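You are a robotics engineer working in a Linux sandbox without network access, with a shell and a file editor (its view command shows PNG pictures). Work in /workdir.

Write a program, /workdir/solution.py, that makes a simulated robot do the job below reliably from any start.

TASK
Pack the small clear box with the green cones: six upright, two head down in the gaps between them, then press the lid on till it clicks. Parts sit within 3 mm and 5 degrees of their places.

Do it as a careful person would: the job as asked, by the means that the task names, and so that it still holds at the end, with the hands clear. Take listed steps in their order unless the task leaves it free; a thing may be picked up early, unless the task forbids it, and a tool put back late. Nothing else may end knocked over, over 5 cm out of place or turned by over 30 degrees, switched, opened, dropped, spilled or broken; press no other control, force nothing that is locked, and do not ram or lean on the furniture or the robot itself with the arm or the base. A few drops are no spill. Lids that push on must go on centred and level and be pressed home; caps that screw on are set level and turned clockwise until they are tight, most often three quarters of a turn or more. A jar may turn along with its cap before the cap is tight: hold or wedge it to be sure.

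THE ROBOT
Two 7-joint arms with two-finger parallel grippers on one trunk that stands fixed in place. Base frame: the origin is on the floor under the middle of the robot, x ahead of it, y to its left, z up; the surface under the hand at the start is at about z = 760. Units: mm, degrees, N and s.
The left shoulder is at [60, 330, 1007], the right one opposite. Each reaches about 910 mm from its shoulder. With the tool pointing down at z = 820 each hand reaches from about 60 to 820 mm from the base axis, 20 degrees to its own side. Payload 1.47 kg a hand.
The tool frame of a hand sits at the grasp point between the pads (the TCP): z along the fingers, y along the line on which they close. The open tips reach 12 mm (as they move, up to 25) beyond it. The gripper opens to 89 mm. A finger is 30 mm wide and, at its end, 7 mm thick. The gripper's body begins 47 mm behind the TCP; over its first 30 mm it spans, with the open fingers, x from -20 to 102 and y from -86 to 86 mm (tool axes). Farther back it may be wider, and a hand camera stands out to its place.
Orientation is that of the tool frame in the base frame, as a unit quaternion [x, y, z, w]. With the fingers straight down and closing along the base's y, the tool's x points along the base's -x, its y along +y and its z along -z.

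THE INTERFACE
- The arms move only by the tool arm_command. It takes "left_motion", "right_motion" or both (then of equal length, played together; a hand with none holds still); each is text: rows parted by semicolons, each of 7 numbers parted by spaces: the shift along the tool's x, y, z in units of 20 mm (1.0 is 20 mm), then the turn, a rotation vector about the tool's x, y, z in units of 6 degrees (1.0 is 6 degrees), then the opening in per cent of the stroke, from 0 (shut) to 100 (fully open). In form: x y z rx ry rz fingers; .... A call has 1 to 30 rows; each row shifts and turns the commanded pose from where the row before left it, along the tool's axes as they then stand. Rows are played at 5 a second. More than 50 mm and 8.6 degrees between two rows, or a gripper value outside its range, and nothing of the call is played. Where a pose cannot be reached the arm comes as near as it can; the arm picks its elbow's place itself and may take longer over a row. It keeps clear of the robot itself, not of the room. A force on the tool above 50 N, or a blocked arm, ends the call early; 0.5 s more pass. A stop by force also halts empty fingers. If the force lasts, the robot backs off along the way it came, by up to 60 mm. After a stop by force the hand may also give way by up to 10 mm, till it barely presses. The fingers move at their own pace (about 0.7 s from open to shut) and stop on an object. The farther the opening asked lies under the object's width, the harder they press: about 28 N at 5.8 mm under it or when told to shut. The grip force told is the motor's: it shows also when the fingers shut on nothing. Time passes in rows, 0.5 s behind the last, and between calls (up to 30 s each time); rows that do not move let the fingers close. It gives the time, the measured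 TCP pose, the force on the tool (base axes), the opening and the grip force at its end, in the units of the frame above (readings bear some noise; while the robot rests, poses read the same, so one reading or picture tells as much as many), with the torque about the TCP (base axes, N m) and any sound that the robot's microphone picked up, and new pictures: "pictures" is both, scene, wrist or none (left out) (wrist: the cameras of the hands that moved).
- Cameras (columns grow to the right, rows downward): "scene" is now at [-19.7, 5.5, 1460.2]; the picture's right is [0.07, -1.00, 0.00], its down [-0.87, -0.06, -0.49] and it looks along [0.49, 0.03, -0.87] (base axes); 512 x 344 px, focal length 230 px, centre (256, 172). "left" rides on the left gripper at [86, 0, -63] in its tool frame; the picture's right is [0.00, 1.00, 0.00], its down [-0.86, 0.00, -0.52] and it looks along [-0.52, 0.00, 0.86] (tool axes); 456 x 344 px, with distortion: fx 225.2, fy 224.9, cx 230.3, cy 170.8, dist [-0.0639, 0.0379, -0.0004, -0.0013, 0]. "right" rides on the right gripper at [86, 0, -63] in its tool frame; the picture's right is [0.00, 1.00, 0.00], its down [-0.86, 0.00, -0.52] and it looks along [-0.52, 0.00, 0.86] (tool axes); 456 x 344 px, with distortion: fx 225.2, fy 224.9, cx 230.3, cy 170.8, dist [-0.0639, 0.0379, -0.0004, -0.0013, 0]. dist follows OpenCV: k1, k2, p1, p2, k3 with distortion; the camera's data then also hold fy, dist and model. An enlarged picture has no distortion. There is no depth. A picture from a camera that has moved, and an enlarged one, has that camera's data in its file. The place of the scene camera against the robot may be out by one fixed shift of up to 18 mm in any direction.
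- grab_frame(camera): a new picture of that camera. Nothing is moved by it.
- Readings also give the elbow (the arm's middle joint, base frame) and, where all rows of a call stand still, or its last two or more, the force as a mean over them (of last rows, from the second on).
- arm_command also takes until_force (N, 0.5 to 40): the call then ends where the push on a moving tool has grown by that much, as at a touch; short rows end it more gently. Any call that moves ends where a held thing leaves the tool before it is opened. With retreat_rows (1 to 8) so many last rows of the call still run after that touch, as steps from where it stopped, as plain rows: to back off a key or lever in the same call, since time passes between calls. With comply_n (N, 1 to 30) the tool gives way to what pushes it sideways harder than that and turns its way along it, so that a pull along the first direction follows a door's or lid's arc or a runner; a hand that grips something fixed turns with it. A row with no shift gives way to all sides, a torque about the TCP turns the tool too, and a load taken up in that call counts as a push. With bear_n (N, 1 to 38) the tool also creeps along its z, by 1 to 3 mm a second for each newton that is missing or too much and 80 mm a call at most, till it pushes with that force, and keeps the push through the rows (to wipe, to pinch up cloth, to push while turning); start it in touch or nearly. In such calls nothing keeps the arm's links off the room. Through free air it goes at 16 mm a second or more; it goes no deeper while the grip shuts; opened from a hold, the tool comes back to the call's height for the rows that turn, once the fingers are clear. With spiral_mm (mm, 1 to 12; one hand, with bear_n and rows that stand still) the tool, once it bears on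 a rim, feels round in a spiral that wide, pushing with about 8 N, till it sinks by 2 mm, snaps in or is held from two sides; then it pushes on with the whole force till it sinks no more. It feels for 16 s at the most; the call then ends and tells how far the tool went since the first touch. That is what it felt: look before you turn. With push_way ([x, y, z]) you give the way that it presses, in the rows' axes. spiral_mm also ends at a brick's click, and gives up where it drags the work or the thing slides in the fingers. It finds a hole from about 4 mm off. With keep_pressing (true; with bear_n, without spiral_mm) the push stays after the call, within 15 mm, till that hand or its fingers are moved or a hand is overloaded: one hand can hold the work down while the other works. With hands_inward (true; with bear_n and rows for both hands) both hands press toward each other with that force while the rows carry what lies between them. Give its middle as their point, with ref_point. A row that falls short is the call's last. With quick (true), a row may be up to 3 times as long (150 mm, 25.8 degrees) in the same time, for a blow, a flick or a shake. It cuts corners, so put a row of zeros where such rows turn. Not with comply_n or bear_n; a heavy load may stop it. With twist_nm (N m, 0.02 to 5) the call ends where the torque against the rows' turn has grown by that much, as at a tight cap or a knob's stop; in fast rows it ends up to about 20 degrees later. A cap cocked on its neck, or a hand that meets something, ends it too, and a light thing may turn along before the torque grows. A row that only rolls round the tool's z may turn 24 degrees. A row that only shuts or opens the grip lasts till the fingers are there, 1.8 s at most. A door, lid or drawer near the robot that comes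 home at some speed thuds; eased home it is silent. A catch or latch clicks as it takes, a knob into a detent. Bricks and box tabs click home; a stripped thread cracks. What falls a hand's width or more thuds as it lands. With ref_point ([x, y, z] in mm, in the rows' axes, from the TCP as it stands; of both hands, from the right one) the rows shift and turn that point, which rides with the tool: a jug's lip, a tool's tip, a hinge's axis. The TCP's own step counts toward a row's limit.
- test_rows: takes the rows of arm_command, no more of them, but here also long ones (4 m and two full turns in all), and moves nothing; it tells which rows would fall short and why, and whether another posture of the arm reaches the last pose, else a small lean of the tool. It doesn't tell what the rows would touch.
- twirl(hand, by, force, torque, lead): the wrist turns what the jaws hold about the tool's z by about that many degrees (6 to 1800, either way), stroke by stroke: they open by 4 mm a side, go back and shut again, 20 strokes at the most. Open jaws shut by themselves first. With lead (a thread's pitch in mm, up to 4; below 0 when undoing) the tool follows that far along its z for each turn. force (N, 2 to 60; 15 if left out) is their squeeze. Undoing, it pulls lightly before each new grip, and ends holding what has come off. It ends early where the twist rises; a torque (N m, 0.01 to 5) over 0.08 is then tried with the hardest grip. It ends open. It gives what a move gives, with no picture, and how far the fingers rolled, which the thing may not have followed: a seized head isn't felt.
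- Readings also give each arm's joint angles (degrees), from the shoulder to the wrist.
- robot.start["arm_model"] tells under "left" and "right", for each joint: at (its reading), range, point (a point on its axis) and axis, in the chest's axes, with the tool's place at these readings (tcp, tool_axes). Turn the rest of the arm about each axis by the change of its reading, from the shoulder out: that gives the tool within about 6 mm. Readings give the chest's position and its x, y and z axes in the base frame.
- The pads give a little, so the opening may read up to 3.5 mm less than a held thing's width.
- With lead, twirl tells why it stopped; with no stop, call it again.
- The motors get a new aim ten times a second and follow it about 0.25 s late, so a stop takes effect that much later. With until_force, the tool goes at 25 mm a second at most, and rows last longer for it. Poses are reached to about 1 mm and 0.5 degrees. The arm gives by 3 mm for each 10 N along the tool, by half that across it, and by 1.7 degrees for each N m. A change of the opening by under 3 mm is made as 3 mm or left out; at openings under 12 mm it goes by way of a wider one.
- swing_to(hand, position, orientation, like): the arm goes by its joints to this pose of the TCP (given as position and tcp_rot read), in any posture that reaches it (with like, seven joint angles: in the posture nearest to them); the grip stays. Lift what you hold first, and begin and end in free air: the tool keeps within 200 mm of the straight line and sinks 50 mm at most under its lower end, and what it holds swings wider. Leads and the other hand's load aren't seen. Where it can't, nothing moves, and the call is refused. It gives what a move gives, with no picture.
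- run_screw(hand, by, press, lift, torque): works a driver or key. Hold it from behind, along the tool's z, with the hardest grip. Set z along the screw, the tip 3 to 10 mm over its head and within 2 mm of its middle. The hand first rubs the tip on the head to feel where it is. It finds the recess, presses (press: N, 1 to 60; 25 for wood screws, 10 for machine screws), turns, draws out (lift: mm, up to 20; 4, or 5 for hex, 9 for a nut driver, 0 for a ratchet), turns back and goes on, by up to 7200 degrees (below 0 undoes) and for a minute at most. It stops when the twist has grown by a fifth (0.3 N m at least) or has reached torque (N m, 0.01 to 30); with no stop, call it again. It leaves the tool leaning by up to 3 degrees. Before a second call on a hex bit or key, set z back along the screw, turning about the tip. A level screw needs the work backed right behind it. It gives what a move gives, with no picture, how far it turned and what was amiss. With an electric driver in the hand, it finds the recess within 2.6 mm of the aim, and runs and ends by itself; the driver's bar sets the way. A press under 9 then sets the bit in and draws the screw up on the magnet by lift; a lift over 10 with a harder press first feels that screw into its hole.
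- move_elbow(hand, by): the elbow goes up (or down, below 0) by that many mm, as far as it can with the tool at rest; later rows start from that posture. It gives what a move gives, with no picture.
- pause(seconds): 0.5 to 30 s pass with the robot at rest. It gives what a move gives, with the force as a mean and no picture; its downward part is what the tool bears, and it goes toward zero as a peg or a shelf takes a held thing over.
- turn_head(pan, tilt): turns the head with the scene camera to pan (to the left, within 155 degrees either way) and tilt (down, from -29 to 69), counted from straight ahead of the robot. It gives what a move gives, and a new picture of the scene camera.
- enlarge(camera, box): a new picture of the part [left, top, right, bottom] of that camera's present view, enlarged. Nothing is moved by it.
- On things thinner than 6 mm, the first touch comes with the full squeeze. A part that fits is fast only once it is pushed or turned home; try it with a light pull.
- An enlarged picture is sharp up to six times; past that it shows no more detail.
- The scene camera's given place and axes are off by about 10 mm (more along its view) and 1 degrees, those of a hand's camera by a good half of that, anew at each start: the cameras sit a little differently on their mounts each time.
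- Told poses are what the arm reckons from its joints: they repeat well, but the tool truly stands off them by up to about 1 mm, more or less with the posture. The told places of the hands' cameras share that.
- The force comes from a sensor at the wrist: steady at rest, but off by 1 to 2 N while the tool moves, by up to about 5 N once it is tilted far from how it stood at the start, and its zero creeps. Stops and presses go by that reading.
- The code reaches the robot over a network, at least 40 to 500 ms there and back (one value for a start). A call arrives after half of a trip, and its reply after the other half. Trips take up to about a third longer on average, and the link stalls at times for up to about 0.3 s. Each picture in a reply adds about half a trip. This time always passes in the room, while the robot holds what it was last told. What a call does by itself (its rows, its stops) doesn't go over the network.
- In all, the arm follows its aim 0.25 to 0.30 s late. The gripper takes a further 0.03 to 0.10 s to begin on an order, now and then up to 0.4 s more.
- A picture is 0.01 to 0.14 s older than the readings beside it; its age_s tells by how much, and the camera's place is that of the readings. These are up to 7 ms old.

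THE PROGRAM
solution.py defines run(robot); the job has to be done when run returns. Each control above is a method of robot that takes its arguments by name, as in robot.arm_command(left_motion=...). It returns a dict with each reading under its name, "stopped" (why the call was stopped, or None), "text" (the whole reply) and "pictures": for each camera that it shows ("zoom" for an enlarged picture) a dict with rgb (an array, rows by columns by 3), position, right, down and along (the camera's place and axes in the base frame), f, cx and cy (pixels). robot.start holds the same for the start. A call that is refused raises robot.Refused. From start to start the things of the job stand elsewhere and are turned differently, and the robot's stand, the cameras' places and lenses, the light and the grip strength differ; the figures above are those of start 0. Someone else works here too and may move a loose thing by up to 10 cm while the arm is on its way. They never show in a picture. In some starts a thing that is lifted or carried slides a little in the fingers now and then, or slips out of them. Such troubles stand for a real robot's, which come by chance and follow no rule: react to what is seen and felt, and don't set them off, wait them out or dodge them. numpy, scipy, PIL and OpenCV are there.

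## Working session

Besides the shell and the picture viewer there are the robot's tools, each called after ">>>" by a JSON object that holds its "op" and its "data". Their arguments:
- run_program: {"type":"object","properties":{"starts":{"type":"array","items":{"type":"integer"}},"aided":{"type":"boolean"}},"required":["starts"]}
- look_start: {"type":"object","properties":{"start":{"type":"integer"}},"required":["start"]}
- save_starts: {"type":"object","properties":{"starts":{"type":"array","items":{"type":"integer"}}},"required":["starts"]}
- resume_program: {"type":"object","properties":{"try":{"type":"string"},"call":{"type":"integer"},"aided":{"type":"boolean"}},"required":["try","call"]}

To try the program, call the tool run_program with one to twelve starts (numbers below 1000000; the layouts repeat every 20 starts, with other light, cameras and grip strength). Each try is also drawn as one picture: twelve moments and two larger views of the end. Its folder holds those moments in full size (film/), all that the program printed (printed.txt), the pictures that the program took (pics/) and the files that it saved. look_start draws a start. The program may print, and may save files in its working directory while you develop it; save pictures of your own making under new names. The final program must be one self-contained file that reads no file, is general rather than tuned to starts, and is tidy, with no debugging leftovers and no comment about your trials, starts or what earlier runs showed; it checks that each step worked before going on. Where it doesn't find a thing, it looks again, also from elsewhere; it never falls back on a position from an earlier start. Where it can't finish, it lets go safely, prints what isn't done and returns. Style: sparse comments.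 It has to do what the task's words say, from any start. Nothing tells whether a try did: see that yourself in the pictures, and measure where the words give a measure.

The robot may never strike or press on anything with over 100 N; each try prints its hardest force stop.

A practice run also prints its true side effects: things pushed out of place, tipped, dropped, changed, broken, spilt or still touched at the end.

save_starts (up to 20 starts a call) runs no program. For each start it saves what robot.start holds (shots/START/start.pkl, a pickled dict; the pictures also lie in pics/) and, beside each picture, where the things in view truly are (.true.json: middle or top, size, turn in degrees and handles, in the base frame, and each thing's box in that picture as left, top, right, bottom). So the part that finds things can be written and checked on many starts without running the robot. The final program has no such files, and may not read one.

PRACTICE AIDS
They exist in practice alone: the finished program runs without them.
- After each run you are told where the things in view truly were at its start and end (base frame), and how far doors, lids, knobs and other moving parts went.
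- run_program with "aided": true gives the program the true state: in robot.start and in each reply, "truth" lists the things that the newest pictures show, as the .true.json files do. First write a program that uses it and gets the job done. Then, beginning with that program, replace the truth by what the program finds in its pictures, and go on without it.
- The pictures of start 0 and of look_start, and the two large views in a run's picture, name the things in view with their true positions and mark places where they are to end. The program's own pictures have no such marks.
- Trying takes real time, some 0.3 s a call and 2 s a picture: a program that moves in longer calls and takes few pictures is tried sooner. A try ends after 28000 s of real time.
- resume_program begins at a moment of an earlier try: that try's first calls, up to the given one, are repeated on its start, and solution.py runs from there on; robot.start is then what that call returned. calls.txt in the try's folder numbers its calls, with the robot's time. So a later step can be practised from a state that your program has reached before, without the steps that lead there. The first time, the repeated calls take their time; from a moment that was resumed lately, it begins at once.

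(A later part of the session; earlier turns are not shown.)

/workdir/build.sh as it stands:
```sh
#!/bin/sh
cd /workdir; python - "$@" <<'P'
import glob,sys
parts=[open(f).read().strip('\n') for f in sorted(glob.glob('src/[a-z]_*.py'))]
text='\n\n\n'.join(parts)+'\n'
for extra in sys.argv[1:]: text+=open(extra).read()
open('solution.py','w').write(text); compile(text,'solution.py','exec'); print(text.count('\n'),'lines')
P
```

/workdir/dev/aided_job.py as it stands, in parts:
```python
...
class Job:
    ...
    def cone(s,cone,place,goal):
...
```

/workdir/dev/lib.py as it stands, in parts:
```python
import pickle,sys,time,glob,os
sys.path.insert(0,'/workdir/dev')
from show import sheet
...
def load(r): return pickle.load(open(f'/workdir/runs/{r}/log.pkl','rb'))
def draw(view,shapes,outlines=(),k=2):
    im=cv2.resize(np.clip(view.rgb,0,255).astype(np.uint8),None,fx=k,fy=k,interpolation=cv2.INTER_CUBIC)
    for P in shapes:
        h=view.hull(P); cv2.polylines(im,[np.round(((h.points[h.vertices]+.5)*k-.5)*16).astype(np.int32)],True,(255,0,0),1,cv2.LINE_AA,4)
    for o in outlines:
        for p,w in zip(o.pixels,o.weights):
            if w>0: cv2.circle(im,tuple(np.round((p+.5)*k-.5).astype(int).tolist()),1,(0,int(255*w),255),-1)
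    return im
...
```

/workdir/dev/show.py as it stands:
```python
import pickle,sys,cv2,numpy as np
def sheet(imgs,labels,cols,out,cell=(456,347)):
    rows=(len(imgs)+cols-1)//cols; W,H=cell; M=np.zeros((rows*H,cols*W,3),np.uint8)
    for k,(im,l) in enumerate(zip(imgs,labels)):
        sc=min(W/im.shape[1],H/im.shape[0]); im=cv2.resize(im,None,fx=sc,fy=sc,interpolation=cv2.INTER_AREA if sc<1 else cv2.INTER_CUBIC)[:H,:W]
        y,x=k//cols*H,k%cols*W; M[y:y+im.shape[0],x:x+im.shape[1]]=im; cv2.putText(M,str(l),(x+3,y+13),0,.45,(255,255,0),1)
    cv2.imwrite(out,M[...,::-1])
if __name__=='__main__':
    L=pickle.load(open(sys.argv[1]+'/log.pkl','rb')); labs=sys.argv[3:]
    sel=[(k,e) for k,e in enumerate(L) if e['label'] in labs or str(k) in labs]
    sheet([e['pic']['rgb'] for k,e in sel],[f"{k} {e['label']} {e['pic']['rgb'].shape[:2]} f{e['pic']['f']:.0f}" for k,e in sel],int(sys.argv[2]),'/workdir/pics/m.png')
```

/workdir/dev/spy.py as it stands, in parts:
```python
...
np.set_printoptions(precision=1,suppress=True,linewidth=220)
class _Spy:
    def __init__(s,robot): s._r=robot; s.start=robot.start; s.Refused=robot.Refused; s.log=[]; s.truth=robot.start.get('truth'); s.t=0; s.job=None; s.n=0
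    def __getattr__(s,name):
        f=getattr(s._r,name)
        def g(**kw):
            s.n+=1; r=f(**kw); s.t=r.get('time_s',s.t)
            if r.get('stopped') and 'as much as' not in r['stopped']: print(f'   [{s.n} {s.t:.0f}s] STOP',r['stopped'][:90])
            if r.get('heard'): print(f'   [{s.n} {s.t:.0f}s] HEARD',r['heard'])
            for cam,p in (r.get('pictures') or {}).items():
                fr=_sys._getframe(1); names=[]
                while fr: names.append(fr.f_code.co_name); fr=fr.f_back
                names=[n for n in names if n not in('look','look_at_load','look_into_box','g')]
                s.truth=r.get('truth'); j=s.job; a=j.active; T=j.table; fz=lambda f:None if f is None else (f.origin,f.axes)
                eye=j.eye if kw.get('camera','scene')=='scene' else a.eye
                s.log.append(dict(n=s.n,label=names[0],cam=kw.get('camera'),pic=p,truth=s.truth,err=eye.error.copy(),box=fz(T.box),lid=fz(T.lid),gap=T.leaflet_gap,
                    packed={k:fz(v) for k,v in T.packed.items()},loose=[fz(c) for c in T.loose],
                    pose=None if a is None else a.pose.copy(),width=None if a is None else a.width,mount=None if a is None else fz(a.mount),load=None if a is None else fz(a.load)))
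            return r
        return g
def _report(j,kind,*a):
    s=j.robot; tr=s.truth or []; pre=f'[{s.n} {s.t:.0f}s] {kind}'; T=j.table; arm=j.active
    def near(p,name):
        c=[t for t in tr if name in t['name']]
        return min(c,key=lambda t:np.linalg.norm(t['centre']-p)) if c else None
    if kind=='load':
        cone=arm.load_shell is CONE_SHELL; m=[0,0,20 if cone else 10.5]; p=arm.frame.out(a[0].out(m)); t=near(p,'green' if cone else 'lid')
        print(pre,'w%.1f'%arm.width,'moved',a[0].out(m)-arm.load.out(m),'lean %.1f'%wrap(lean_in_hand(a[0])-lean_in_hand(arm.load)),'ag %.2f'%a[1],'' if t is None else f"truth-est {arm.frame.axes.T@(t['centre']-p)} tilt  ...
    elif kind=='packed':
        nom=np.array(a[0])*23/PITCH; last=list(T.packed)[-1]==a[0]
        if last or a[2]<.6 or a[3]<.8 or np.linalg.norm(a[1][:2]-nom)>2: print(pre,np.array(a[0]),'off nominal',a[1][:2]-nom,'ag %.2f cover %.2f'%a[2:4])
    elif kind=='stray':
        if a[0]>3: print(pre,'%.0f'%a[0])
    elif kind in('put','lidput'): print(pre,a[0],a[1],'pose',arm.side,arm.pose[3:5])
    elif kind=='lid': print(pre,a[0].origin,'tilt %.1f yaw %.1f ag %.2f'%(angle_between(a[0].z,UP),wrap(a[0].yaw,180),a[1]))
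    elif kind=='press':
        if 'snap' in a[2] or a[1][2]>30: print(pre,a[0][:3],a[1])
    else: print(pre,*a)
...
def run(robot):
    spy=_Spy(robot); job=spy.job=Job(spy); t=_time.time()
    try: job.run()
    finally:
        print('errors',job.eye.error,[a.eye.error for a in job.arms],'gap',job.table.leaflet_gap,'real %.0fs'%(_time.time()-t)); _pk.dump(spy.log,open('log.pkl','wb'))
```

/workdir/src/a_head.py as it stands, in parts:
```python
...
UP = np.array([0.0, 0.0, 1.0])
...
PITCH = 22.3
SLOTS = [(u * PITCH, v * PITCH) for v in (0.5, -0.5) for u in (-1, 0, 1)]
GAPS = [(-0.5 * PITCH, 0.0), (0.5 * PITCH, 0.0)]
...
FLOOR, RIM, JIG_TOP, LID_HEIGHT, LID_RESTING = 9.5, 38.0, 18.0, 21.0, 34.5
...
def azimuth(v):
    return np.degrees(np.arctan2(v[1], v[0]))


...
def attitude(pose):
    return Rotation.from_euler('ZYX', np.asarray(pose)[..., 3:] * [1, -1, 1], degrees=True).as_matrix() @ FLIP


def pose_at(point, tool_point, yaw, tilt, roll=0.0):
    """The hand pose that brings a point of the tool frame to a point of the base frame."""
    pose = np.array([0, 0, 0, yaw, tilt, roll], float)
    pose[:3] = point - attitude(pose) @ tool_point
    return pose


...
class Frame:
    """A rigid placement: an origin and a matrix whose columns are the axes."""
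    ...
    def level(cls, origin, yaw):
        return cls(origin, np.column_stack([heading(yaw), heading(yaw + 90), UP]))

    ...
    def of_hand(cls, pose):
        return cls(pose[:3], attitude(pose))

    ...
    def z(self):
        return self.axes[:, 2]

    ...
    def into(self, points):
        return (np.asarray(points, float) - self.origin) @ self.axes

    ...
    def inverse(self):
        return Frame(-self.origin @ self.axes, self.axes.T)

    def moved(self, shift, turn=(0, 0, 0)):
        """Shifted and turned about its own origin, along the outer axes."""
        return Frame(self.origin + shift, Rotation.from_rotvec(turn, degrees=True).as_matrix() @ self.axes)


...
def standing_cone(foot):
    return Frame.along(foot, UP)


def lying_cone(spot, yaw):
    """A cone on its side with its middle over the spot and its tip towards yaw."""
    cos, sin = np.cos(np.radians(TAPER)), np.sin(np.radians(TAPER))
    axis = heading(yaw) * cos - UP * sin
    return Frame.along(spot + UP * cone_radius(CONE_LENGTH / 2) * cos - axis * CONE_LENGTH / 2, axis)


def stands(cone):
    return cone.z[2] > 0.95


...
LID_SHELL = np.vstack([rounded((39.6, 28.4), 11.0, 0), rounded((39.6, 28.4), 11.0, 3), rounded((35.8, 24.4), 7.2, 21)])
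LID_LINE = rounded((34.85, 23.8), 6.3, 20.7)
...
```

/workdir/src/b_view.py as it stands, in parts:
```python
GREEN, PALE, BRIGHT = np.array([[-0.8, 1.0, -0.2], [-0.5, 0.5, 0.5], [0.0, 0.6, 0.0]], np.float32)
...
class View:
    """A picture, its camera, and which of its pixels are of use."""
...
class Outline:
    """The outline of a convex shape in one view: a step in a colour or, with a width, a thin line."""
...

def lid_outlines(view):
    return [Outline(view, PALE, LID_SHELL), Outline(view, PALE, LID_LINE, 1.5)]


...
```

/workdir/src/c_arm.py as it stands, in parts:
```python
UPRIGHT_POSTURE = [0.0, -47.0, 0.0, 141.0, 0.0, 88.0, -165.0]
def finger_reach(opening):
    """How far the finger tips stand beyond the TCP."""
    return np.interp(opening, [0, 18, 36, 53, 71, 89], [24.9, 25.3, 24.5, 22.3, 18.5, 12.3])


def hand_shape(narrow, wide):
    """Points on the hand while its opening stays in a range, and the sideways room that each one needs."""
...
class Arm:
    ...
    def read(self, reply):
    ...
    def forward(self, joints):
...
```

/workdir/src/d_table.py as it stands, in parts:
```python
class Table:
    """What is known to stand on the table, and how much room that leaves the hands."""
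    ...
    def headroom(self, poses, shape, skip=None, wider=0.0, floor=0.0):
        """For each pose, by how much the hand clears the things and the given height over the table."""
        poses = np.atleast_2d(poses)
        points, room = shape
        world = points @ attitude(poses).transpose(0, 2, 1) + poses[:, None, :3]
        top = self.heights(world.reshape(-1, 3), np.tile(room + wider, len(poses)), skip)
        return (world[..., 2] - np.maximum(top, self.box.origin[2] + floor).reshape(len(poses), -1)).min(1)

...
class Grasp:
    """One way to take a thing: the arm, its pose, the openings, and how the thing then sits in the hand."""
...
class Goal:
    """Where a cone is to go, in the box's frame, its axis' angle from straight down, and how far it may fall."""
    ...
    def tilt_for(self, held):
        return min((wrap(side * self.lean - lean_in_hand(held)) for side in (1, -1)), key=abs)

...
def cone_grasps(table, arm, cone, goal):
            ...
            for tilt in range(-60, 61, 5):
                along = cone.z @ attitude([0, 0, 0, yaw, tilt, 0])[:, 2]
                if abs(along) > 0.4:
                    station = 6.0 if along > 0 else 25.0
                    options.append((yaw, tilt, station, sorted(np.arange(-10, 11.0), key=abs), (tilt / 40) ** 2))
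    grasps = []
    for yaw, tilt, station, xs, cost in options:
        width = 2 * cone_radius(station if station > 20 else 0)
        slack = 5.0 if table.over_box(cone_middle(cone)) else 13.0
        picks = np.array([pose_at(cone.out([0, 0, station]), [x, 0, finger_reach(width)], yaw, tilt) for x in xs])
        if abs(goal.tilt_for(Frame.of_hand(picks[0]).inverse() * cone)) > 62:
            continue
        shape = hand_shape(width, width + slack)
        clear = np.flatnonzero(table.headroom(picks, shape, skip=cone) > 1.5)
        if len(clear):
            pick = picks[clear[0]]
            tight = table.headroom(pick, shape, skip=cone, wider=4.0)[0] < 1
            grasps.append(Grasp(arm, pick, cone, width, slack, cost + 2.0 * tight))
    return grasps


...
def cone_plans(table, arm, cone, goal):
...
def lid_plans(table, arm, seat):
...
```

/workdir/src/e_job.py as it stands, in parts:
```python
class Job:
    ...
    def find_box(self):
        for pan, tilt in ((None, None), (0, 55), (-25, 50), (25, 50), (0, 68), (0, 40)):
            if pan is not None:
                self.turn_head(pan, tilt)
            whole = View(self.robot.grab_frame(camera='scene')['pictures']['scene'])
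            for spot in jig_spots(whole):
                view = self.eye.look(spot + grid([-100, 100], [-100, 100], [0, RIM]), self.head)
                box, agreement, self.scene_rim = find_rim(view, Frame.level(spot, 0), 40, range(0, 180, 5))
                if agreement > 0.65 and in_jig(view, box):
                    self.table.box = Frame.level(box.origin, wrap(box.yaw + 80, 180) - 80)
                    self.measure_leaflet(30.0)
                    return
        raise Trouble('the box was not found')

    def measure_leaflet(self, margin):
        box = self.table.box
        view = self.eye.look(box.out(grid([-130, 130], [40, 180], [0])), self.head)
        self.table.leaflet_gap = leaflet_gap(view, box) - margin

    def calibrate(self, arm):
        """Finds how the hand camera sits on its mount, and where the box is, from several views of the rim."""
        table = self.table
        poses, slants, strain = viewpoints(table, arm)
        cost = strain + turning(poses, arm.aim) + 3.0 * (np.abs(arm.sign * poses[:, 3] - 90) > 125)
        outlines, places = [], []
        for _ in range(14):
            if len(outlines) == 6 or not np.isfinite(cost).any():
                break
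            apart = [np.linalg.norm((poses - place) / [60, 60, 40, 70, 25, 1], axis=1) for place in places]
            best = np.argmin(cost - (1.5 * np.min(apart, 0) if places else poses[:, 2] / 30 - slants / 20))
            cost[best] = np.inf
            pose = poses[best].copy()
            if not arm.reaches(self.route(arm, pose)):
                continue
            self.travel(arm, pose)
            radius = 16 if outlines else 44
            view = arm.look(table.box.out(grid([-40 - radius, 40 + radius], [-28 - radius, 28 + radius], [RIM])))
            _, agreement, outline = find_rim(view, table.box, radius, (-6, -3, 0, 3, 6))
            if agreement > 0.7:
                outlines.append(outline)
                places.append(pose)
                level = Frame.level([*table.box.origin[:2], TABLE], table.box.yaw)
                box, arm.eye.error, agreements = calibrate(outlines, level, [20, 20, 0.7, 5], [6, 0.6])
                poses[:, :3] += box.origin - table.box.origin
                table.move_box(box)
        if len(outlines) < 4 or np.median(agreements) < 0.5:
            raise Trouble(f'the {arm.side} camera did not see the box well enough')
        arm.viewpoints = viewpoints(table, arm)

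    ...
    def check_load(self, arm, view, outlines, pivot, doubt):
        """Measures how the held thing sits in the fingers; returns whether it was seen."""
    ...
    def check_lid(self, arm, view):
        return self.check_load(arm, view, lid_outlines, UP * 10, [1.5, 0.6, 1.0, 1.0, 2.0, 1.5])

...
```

```bash
cd /workdir && cat > dev/plan.py <<'E'
import sys; sys.path.insert(0,'/workdir/dev')
from lib import *
import json
class Fake:
    def __init__(s,n): s.start=pickle.load(open(f'/workdir/shots/{n}/start.pkl','rb'))
def truth(n):
    seen=[]
    for cam in('scene','left','right'):
        for t in json.load(open(f'/workdir/shots/{n}/pics/000_{cam}.true.json'))['things']:
            if not any(t['name']==o['name'] and np.linalg.norm(np.subtract(t['centre'],o['centre']))<3 for o in seen): seen.append(t)
    return seen
def setup(n,gap=66):
    r=Fake(n); arms=[Arm(r,'left'),Arm(r,'right')]
    for a in arms:
        j=np.array([UPRIGHT_POSTURE]); a.parked_joints=j[0].copy()
        for _ in range(60):
            tcp,axes,J=a.forward(j); turn=Rotation.from_matrix(attitude(a.parking)@axes[0].T).as_rotvec(); miss=np.r_[(a.parking[:3]-tcp[0])/250,turn]
            j=j+np.clip(np.degrees(J[0].T@np.linalg.solve(J[0]@J[0].T+.002*np.eye(6),miss)),-10,10)
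        a.parked_joints=j[0]; a.aim=a.parking.copy()
    T=Table(); T.leaflet_gap=gap
    for t in truth(n):
        c=np.array([*t['centre'][:2],760.])
        if 'box' in t['name']: T.box=Frame.level(c,t['yaw'])
        elif 'lid' in t['name']: T.lid=Frame.level(c,t['yaw'])
        elif 'green' in t['name']: T.loose.append(standing_cone(c) if t['tilt']<10 else lying_cone(c,t['yaw']+180))
    return T,arms
if __name__=='__main__':
  for n in range(20):
    T,arms=setup(n)
    if T.box is None: print(n,'no box'); continue
    up=[c for c in T.loose if stands(c)]; T.loose=[c for c in T.loose if not stands(c)]
    for p in SLOTS: T.packed[p]=standing_cone(T.box.out([*p,FLOOR]))
    out=[]
    for c in T.loose:
        for a in arms:
            pl=cone_plans(T,a,c,Goal(T,[*GAPS[0],FLOOR],0,24)); b=min(pl,key=lambda p:p.cost,default=None)
            out.append(f"{a.side[0]}:"+('-' if b is None else '%.1f(%d,%d>%d,%d)'%(b.cost,*b.pick[3:5],*b.put[3:5])))
    T.loose=[]
    if T.lid is not None:
      for a in arms:
        pl=lid_plans(T,a,T.box.moved(UP*LID_RESTING)); b=min(pl,key=lambda p:p.cost,default=None)
        out.append(f"LID {a.side[0]}:"+('-' if b is None else '%.1f(%d,%d)'%(b.cost,*b.pick[3:5])))
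    print(n,T.box.origin[:2],'%d'%T.box.yaw,len(up),' '.join(out))
E
python dev/plan.py; python - <<'E'
import sys; sys.path.insert(0,'/workdir/dev')
from lib import *
L=load('014_start11'); print([(Frame(*c).origin,azimuth(Frame(*c).z),Frame(*c).z[2]) for c in L[-1]['loose']], L[-1]['lid'])
L=load('014_start8'); print([(Frame(*c).origin,azimuth(Frame(*c).z),Frame(*c).z[2]) for c in L[16]['loose']])
E
```

```text
0 [419.  66.] -83 6 l:5.8(104,-35>97,45) r:5.5(-255,-40>-263,40) l:5.6(85,-40>97,40) r:5.7(-275,-30>-263,50) LID l:0.0(92,0) LID r:0.0(-88,0)
1 [574.  65.] -34 6 l:6.6(153,-30>56,50) r:5.8(-206,-40>-244,40) l:6.4(134,-30>56,50) r:5.6(-226,-40>-244,40) LID l:0.6(152,-12) LID r:1.0(-208,-12)
2 [419.  87.] -81 6 l:5.8(107,-35>99,45) r:5.6(-253,-40>-261,40) l:5.6(86,-40>99,40) r:5.7(-273,-30>-261,50) LID l:0.1(113,0) LID r:0.1(-67,0)
3 [410.  38.] -85 4 l:5.9(103,-35>95,45) r:5.5(-257,-40>-265,40) l:5.6(83,-40>95,40) r:5.7(-277,-35>-265,45) LID l:0.2(121,0) LID r:0.2(-59,0)
4 [547.  40.] -80 6 l:5.6(108,-45>100,35) r:5.5(-252,-40>-260,40) l:- r:- LID l:0.0(101,0) LID r:0.0(-79,0)
5 [576.  30.] -102 6 l:5.2(86,-55>78,25) r:5.6(-94,35>-102,-45) l:5.6(66,-40>78,40) r:5.9(-294,-30>-282,50) LID l:0.1(90,0) LID r:0.1(-90,0)
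6 [667.  14.] -101 6 l:5.4(86,-55>49,25) r:5.6(-93,35>-101,-45) l:5.6(67,-40>49,40) r:6.3(-293,-30>-281,50) LID l:3.4(86,-28) LID r:0.6(-94,-12)
7 [417.  14.] -91 6 l:5.7(97,-40>89,40) r:5.5(-263,-40>-271,40) l:5.6(77,-40>89,40) r:5.6(-283,-40>-271,40) LID l:0.1(81,0) LID r:0.1(-99,0)
8 [672.  15.] -75 6 l:5.7(112,-55>45,25) r:5.5(-247,-40>-255,40) l:5.8(93,-40>45,40) r:5.7(-267,-35>-255,45) LID l:3.2(117,-28) LID r:1.8(-63,-12)
9 [419.  79.] -78 6 l:5.9(110,-35>102,45) r:5.5(-250,-40>-258,40) l:5.6(90,-40>102,40) r:5.7(-270,-30>-258,50) LID l:0.6(100,12) LID r:0.6(-80,12)
10 [560.  49.] -79 6 l:5.7(108,-45>71,35) r:5.5(-251,-40>-259,40) l:5.6(89,-40>71,40) r:5.7(-271,-30>-259,50) LID l:1.7(119,-20) LID r:1.7(-241,-20)
11 [678.  59.] -58 6 l:6.2(130,-50>61,30) r:5.7(-230,-45>-268,35) l:5.8(110,-40>61,40) r:6.2(-250,-35>-268,45) LID l:5.6(122,-36) LID r:4.9(-148,-12)
12 [696.  24.] -75 6 l:5.7(112,-55>45,25) r:5.8(-247,-40>-285,40) l:5.8(93,-40>45,40) r:6.1(-267,-30>-270,50) LID l:3.5(118,-28) LID r:4.7(-152,-12)
13 [415.  46.] -86 6 l:5.8(102,-35>94,45) r:5.5(-258,-40>-266,40) l:5.6(81,-40>94,40) r:5.7(-278,-35>-266,45) LID l:0.0(98,0) LID r:0.0(-82,0)
14 [663.  34.] -55 6 l:6.3(133,-50>65,30) r:5.8(-227,-40>-265,40) l:5.9(112,-40>65,40) r:5.6(-247,-40>-265,40) LID l:3.1(132,-28) LID r:4.7(-138,-12)
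15 [637.  76.] -34 6 l:6.5(153,-30>56,50) r:5.8(-206,-45>-244,35) l:6.3(134,-30>56,50) r:5.7(-226,-40>-244,40) LID l:3.2(141,-28) LID r:7.1(-129,-20)
16 [429.   6.] -90 6 l:5.7(98,-40>90,40) r:5.5(-262,-45>-270,35) l:8.0(77,-40>90,40) r:8.0(-282,-40>-270,40) LID l:0.1(107,0) LID r:0.1(-73,0)
17 [425.   0.] -93 6 l:5.6(95,-40>87,40) r:5.5(-265,-45>-273,35) l:6.6(75,-25>57,55) r:6.7(-285,-25>-303,55) LID l:0.1(102,0) LID r:0.1(-78,0)
18 [412.   2.] -89 6 l:5.9(99,-35>91,45) r:5.5(-261,-45>-269,35) l:5.6(79,-40>91,40) r:5.6(-281,-40>-269,40) LID l:4.1(-9,0) LID r:4.1(-9,0)
19 [531.  34.] -76 6 l:5.8(112,-45>104,35) r:5.5(-248,-45>-256,35) l:5.6(92,-40>74,40) r:5.7(-268,-30>-256,50) LID l:0.0(102,0) LID r:0.0(-78,0)
[(array([647.69, -89.92, 770.2 ]), np.float64(-51.799204587989514), np.float64(-0.15799050110667287)), (array([711.24, -66.78, 770.2 ]), np.float64(-72.73001656826975), np.float64(-0.15799050110667284)), (array([750.72,  52.07, 759.91]), np.float64(0.0), np.float64(0.9999999999999999)), (array([736.84,  72.6 , 770.17]), np.float64(5.308358441381703), np.float64(-0.15799050110667287)), (array([723.2 ,  92.31, 770.16]), np.float64(9.626163936794796), np.float64(-0.1579905011066729))] None
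[(array([ 576.48, -107.64,  770.02]), np.float64(-66.54205223904994), np.float64(-0.15799050110667287)), (array([533.38, -13.1 , 759.77]), np.float64(0.0), np.float64(1.0)), (array([ 637.79, -102.58,  769.99]), np.float64(-87.10146043959038), np.float64(-0.15799050110667287)), (array([541.  , 104.26, 759.71]), np.float64(0.0), np.float64(1.0)), (array([585.47, 106.79, 759.75]), np.float64(0.0), np.float64(1.0000000000000002)), (array([537.81, 158.39, 759.73]), np.float64(0.0), np.float64(1.0)), (array([566.99,  56.11, 759.7 ]), np.float64(0.0), np.float64(1.0000000000000002)), (array([638.13, 126.89, 759.73]), np.float64(0.0), np.float64(1.0))]
```

```bash
cd /workdir && cat > dev/t43.py <<'E'
import sys; sys.path.insert(0,'/workdir/dev')
from lib import *
ims=[];labs=[]
for run in sys.argv[1:]:
    L=load(run)
    for k,e in enumerate(L):
        if e['label'] in('take_lid','put_lid') and e['load'] is not None:
            v=View(e['pic'],e['err']); hand=v.told*Frame(*e['mount']).inverse(); f=hand*Frame(*e['load'])
            ims.append(draw(v,[f.out(LID_SHELL),f.out(LID_LINE)])); labs.append('%s %d w%.1f'%(run,k,e['width']))
sheet(ims,labs,3,'/workdir/pics/m.png',(520,400))
E
python dev/t43.py 014_start2 014_start8
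```

```text
(no output)
```

View /workdir/pics/m.png

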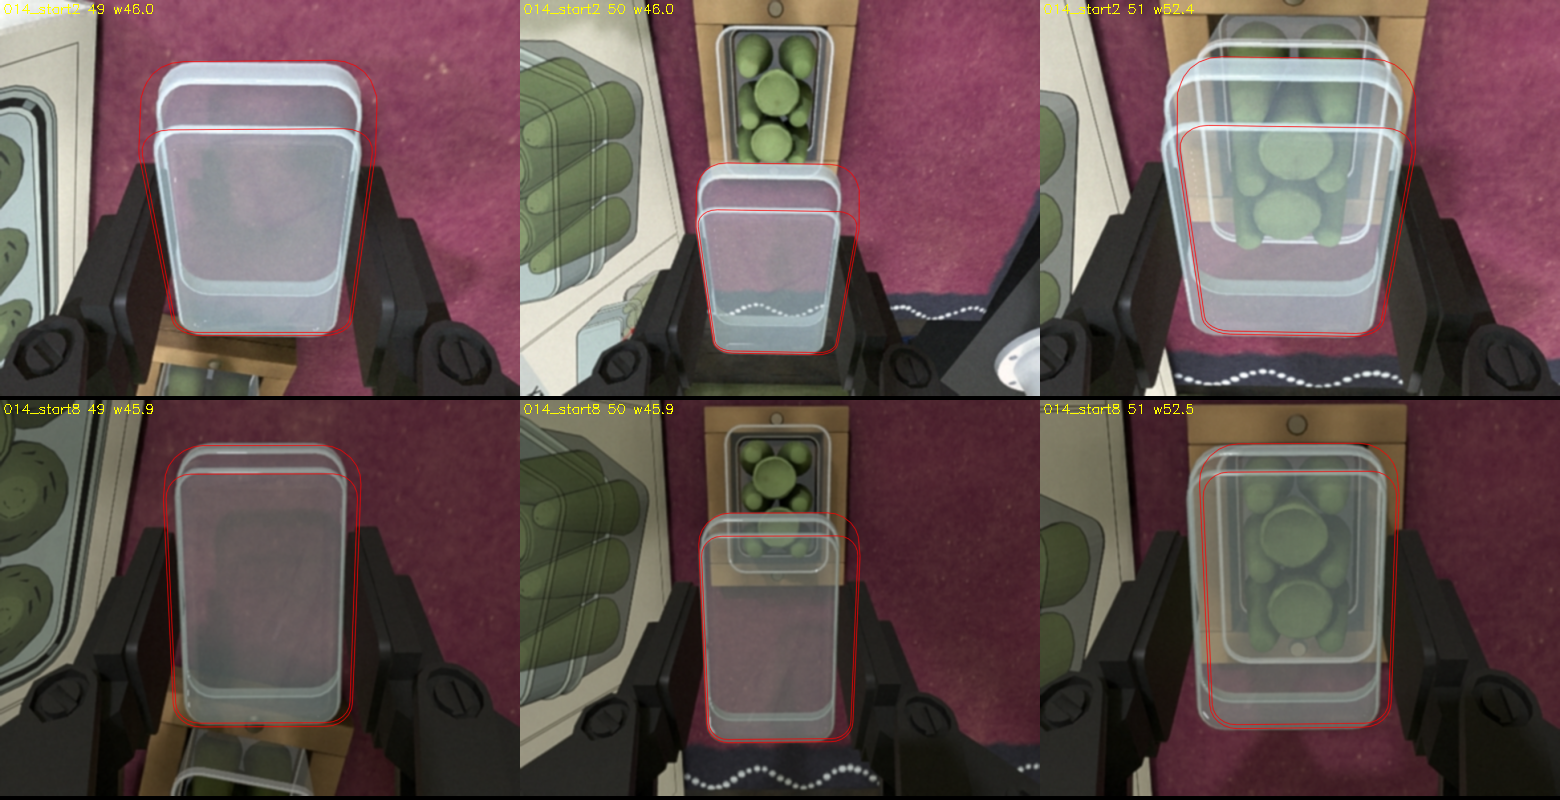

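```bash
cd /workdir && python - <<'E'
p='src/b_view.py'; s=open(p).read()
s=s.replace('''def lid_outlines(view):
    return [Outline(view, PALE, LID_SHELL), Outline(view, PALE, LID_LINE, 1.5)]''','''def lid_outlines(view, squash=1.0):
    return [Outline(view, PALE, LID_SHELL * squash), Outline(view, PALE, LID_LINE * squash, 1.5)]''')
open(p,'w').write(s)
p='src/e_job.py'; s=open(p).read()
s=s.replace("self.measure_leaflet(30.0)","self.measure_leaflet(40.0)").replace("radius = 16 if outlines else 44","radius = 18 if outlines else 58")
s=s.replace('''        return self.check_load(arm, view, lid_outlines, UP * 10, [1.5, 0.6, 1.0, 1.0, 2.0, 1.5])''','''        across = np.abs(arm.load.axes[1]).round()
        squash = 1 - across * (1 - min(arm.width / (across @ [75.0, 52.4, 1.0]), 1))
        return self.check_load(arm, view, lambda seen: lid_outlines(seen, squash), UP * 10, [1.5, 0.6, 1, 1, 2, 1.5])''')
open(p,'w').write(s)
p='src/d_table.py'; s=open(p).read()
old=s[s.index("        slack = 5.0 if table.over_box"):s.index("    return grasps\n")]
new='''        picks = np.array([pose_at(cone.out([0, 0, station]), [x, 0, finger_reach(width)], yaw, tilt) for x in xs])
        if abs(goal.tilt_for(Frame.of_hand(picks[0]).inverse() * cone)) > 62:
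            continue
        for slack, wider, extra in ((13.0, 4.0, 0.0), (9.0, 2.0, 1.5), (5.0, 0.0, 3.0)):
            clear = np.flatnonzero(table.headroom(picks, hand_shape(width, width + slack), cone, wider) > 1.5)
            if len(clear):
                grasps.append(Grasp(arm, picks[clear[0]], cone, width, slack, cost + extra))
                break
'''
s=s.replace(old,new)
open(p,'w').write(s)
p='dev/spy.py'; s=open(p).read()
s=s.replace("class _Spy:","_out=open('report.txt','w'); _print=print\ndef print(*a):\n    _print(*a,file=_out,flush=True)\n    if any(k in str(a[0]) for k in('STOP','Trouble','errors','END','Not done','thud')) or 'thud' in str(a): _print(*a)\nclass _Spy:")
s=s.replace("'w%.1f'%arm.width,","'w%.1f/%.0fN'%(arm.width,arm.squeeze),")
s=s.replace("    finally:\n","""    finally:
        try:
            tr=robot.grab_frame(camera='scene').get('truth')
            if tr and job.table.box is not None:
                T=job.table; lid=[t for t in tr if 'lid' in t['name']]; B=[t for t in tr if 'box' in t['name']]
                b=Frame.level([*B[0]['centre'][:2],760],B[0]['yaw']) if B else T.box
                nom=np.array(SLOTS+GAPS)*23/PITCH; cs=[t for t in tr if 'green' in t['name']]
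                off=[np.linalg.norm(nom-b.into(t['centre'])[:2],axis=1).min() for t in cs]
                print('END off',np.array(off),'tilt',[t['tilt'] for t in cs],'z',[int(t['centre'][2]) for t in cs],'lid',[(b.into(t['centre']),t['tilt']) for t in lid])
        except Exception as e: print('END fail',e)
""")
open(p,'w').write(s)
E
./build.sh dev/spy.py; time python dev/plan.py | cut -c1-140
```

```text
1429 lines
0 [419.  66.] -83 6 l:5.8(104,-35>97,45) r:5.5(-255,-40>-263,40) l:5.6(85,-40>97,40) r:5.7(-275,-30>-263,50) LID l:0.0(92,0) LID r:0.0(-88,0
1 [574.  65.] -34 6 l:6.6(153,-30>56,50) r:5.8(-206,-40>-244,40) l:6.4(134,-30>56,50) r:5.6(-226,-40>-244,40) LID l:0.6(152,-12) LID r:1.0(-
2 [419.  87.] -81 6 l:5.8(107,-35>99,45) r:5.6(-253,-40>-261,40) l:5.6(86,-40>99,40) r:5.7(-273,-30>-261,50) LID l:0.1(113,0) LID r:0.1(-67,
3 [410.  38.] -85 4 l:5.9(103,-35>95,45) r:5.5(-257,-40>-265,40) l:5.6(83,-40>95,40) r:5.7(-277,-35>-265,45) LID l:0.2(121,0) LID r:0.2(-59,
4 [547.  40.] -80 6 l:5.6(108,-45>100,35) r:5.5(-252,-40>-260,40) l:8.6(88,-40>70,40) r:8.7(-272,-30>-260,50) LID l:0.0(101,0) LID r:0.0(-79
5 [576.  30.] -102 6 l:5.2(86,-55>78,25) r:5.6(-94,35>-102,-45) l:5.6(66,-40>78,40) r:5.9(-294,-30>-282,50) LID l:0.1(90,0) LID r:0.1(-90,0)
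6 [667.  14.] -101 6 l:5.4(86,-55>49,25) r:5.6(-93,35>-101,-45) l:5.6(67,-40>49,40) r:6.3(-293,-30>-281,50) LID l:3.4(86,-28) LID r:0.6(-94,
7 [417.  14.] -91 6 l:5.7(97,-40>89,40) r:5.5(-263,-40>-271,40) l:5.6(77,-40>89,40) r:5.6(-283,-40>-271,40) LID l:0.1(81,0) LID r:0.1(-99,0)
8 [672.  15.] -75 6 l:5.7(112,-55>45,25) r:5.5(-247,-40>-255,40) l:5.8(93,-40>45,40) r:5.7(-267,-35>-255,45) LID l:3.2(117,-28) LID r:1.8(-6
9 [419.  79.] -78 6 l:5.9(110,-35>102,45) r:5.5(-250,-40>-258,40) l:5.6(90,-40>102,40) r:5.7(-270,-30>-258,50) LID l:0.6(100,12) LID r:0.6(-
10 [560.  49.] -79 6 l:5.7(108,-45>71,35) r:5.5(-251,-40>-259,40) l:5.6(89,-40>71,40) r:5.7(-271,-30>-259,50) LID l:1.7(119,-20) LID r:1.7(-
11 [678.  59.] -58 6 l:6.2(130,-50>61,30) r:5.7(-230,-45>-268,35) l:5.8(110,-40>61,40) r:6.2(-250,-35>-268,45) LID l:5.6(122,-36) LID r:4.9(
12 [696.  24.] -75 6 l:5.7(112,-55>45,25) r:5.8(-247,-40>-285,40) l:5.8(93,-40>45,40) r:6.1(-267,-30>-270,50) LID l:3.5(118,-28) LID r:4.7(-
13 [415.  46.] -86 6 l:5.8(102,-35>94,45) r:5.5(-258,-40>-266,40) l:5.6(81,-40>94,40) r:5.7(-278,-35>-266,45) LID l:0.0(98,0) LID r:0.0(-82,
14 [663.  34.] -55 6 l:6.3(133,-50>65,30) r:5.8(-227,-40>-265,40) l:5.9(112,-40>65,40) r:5.6(-247,-40>-265,40) LID l:3.1(132,-28) LID r:4.7(
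15 [637.  76.] -34 6 l:6.5(153,-30>56,50) r:5.8(-206,-45>-244,35) l:6.3(134,-30>56,50) r:5.7(-226,-40>-244,40) LID l:3.2(141,-28) LID r:7.1(
16 [429.   6.] -90 6 l:5.7(98,-40>90,40) r:5.5(-262,-45>-270,35) l:7.7(77,-35>90,45) r:7.7(-282,-35>-270,45) LID l:0.1(107,0) LID r:0.1(-73,
17 [425.   0.] -93 6 l:5.6(95,-40>87,40) r:5.5(-265,-45>-273,35) l:5.8(75,-40>87,40) r:5.8(-285,-40>-273,40) LID l:0.1(102,0) LID r:0.1(-78,
18 [412.   2.] -89 6 l:5.9(99,-35>91,45) r:5.5(-261,-45>-269,35) l:5.6(79,-40>91,40) r:5.6(-281,-40>-269,40) LID l:4.1(-9,0) LID r:4.1(-9,0)
19 [531.  34.] -76 6 l:5.8(112,-45>104,35) r:5.5(-248,-45>-256,35) l:5.6(92,-40>74,40) r:5.7(-268,-30>-256,50) LID l:0.0(102,0) LID r:0.0(-7
real	1m43.289s
user	1m43.387s
sys	0m0.068s
```

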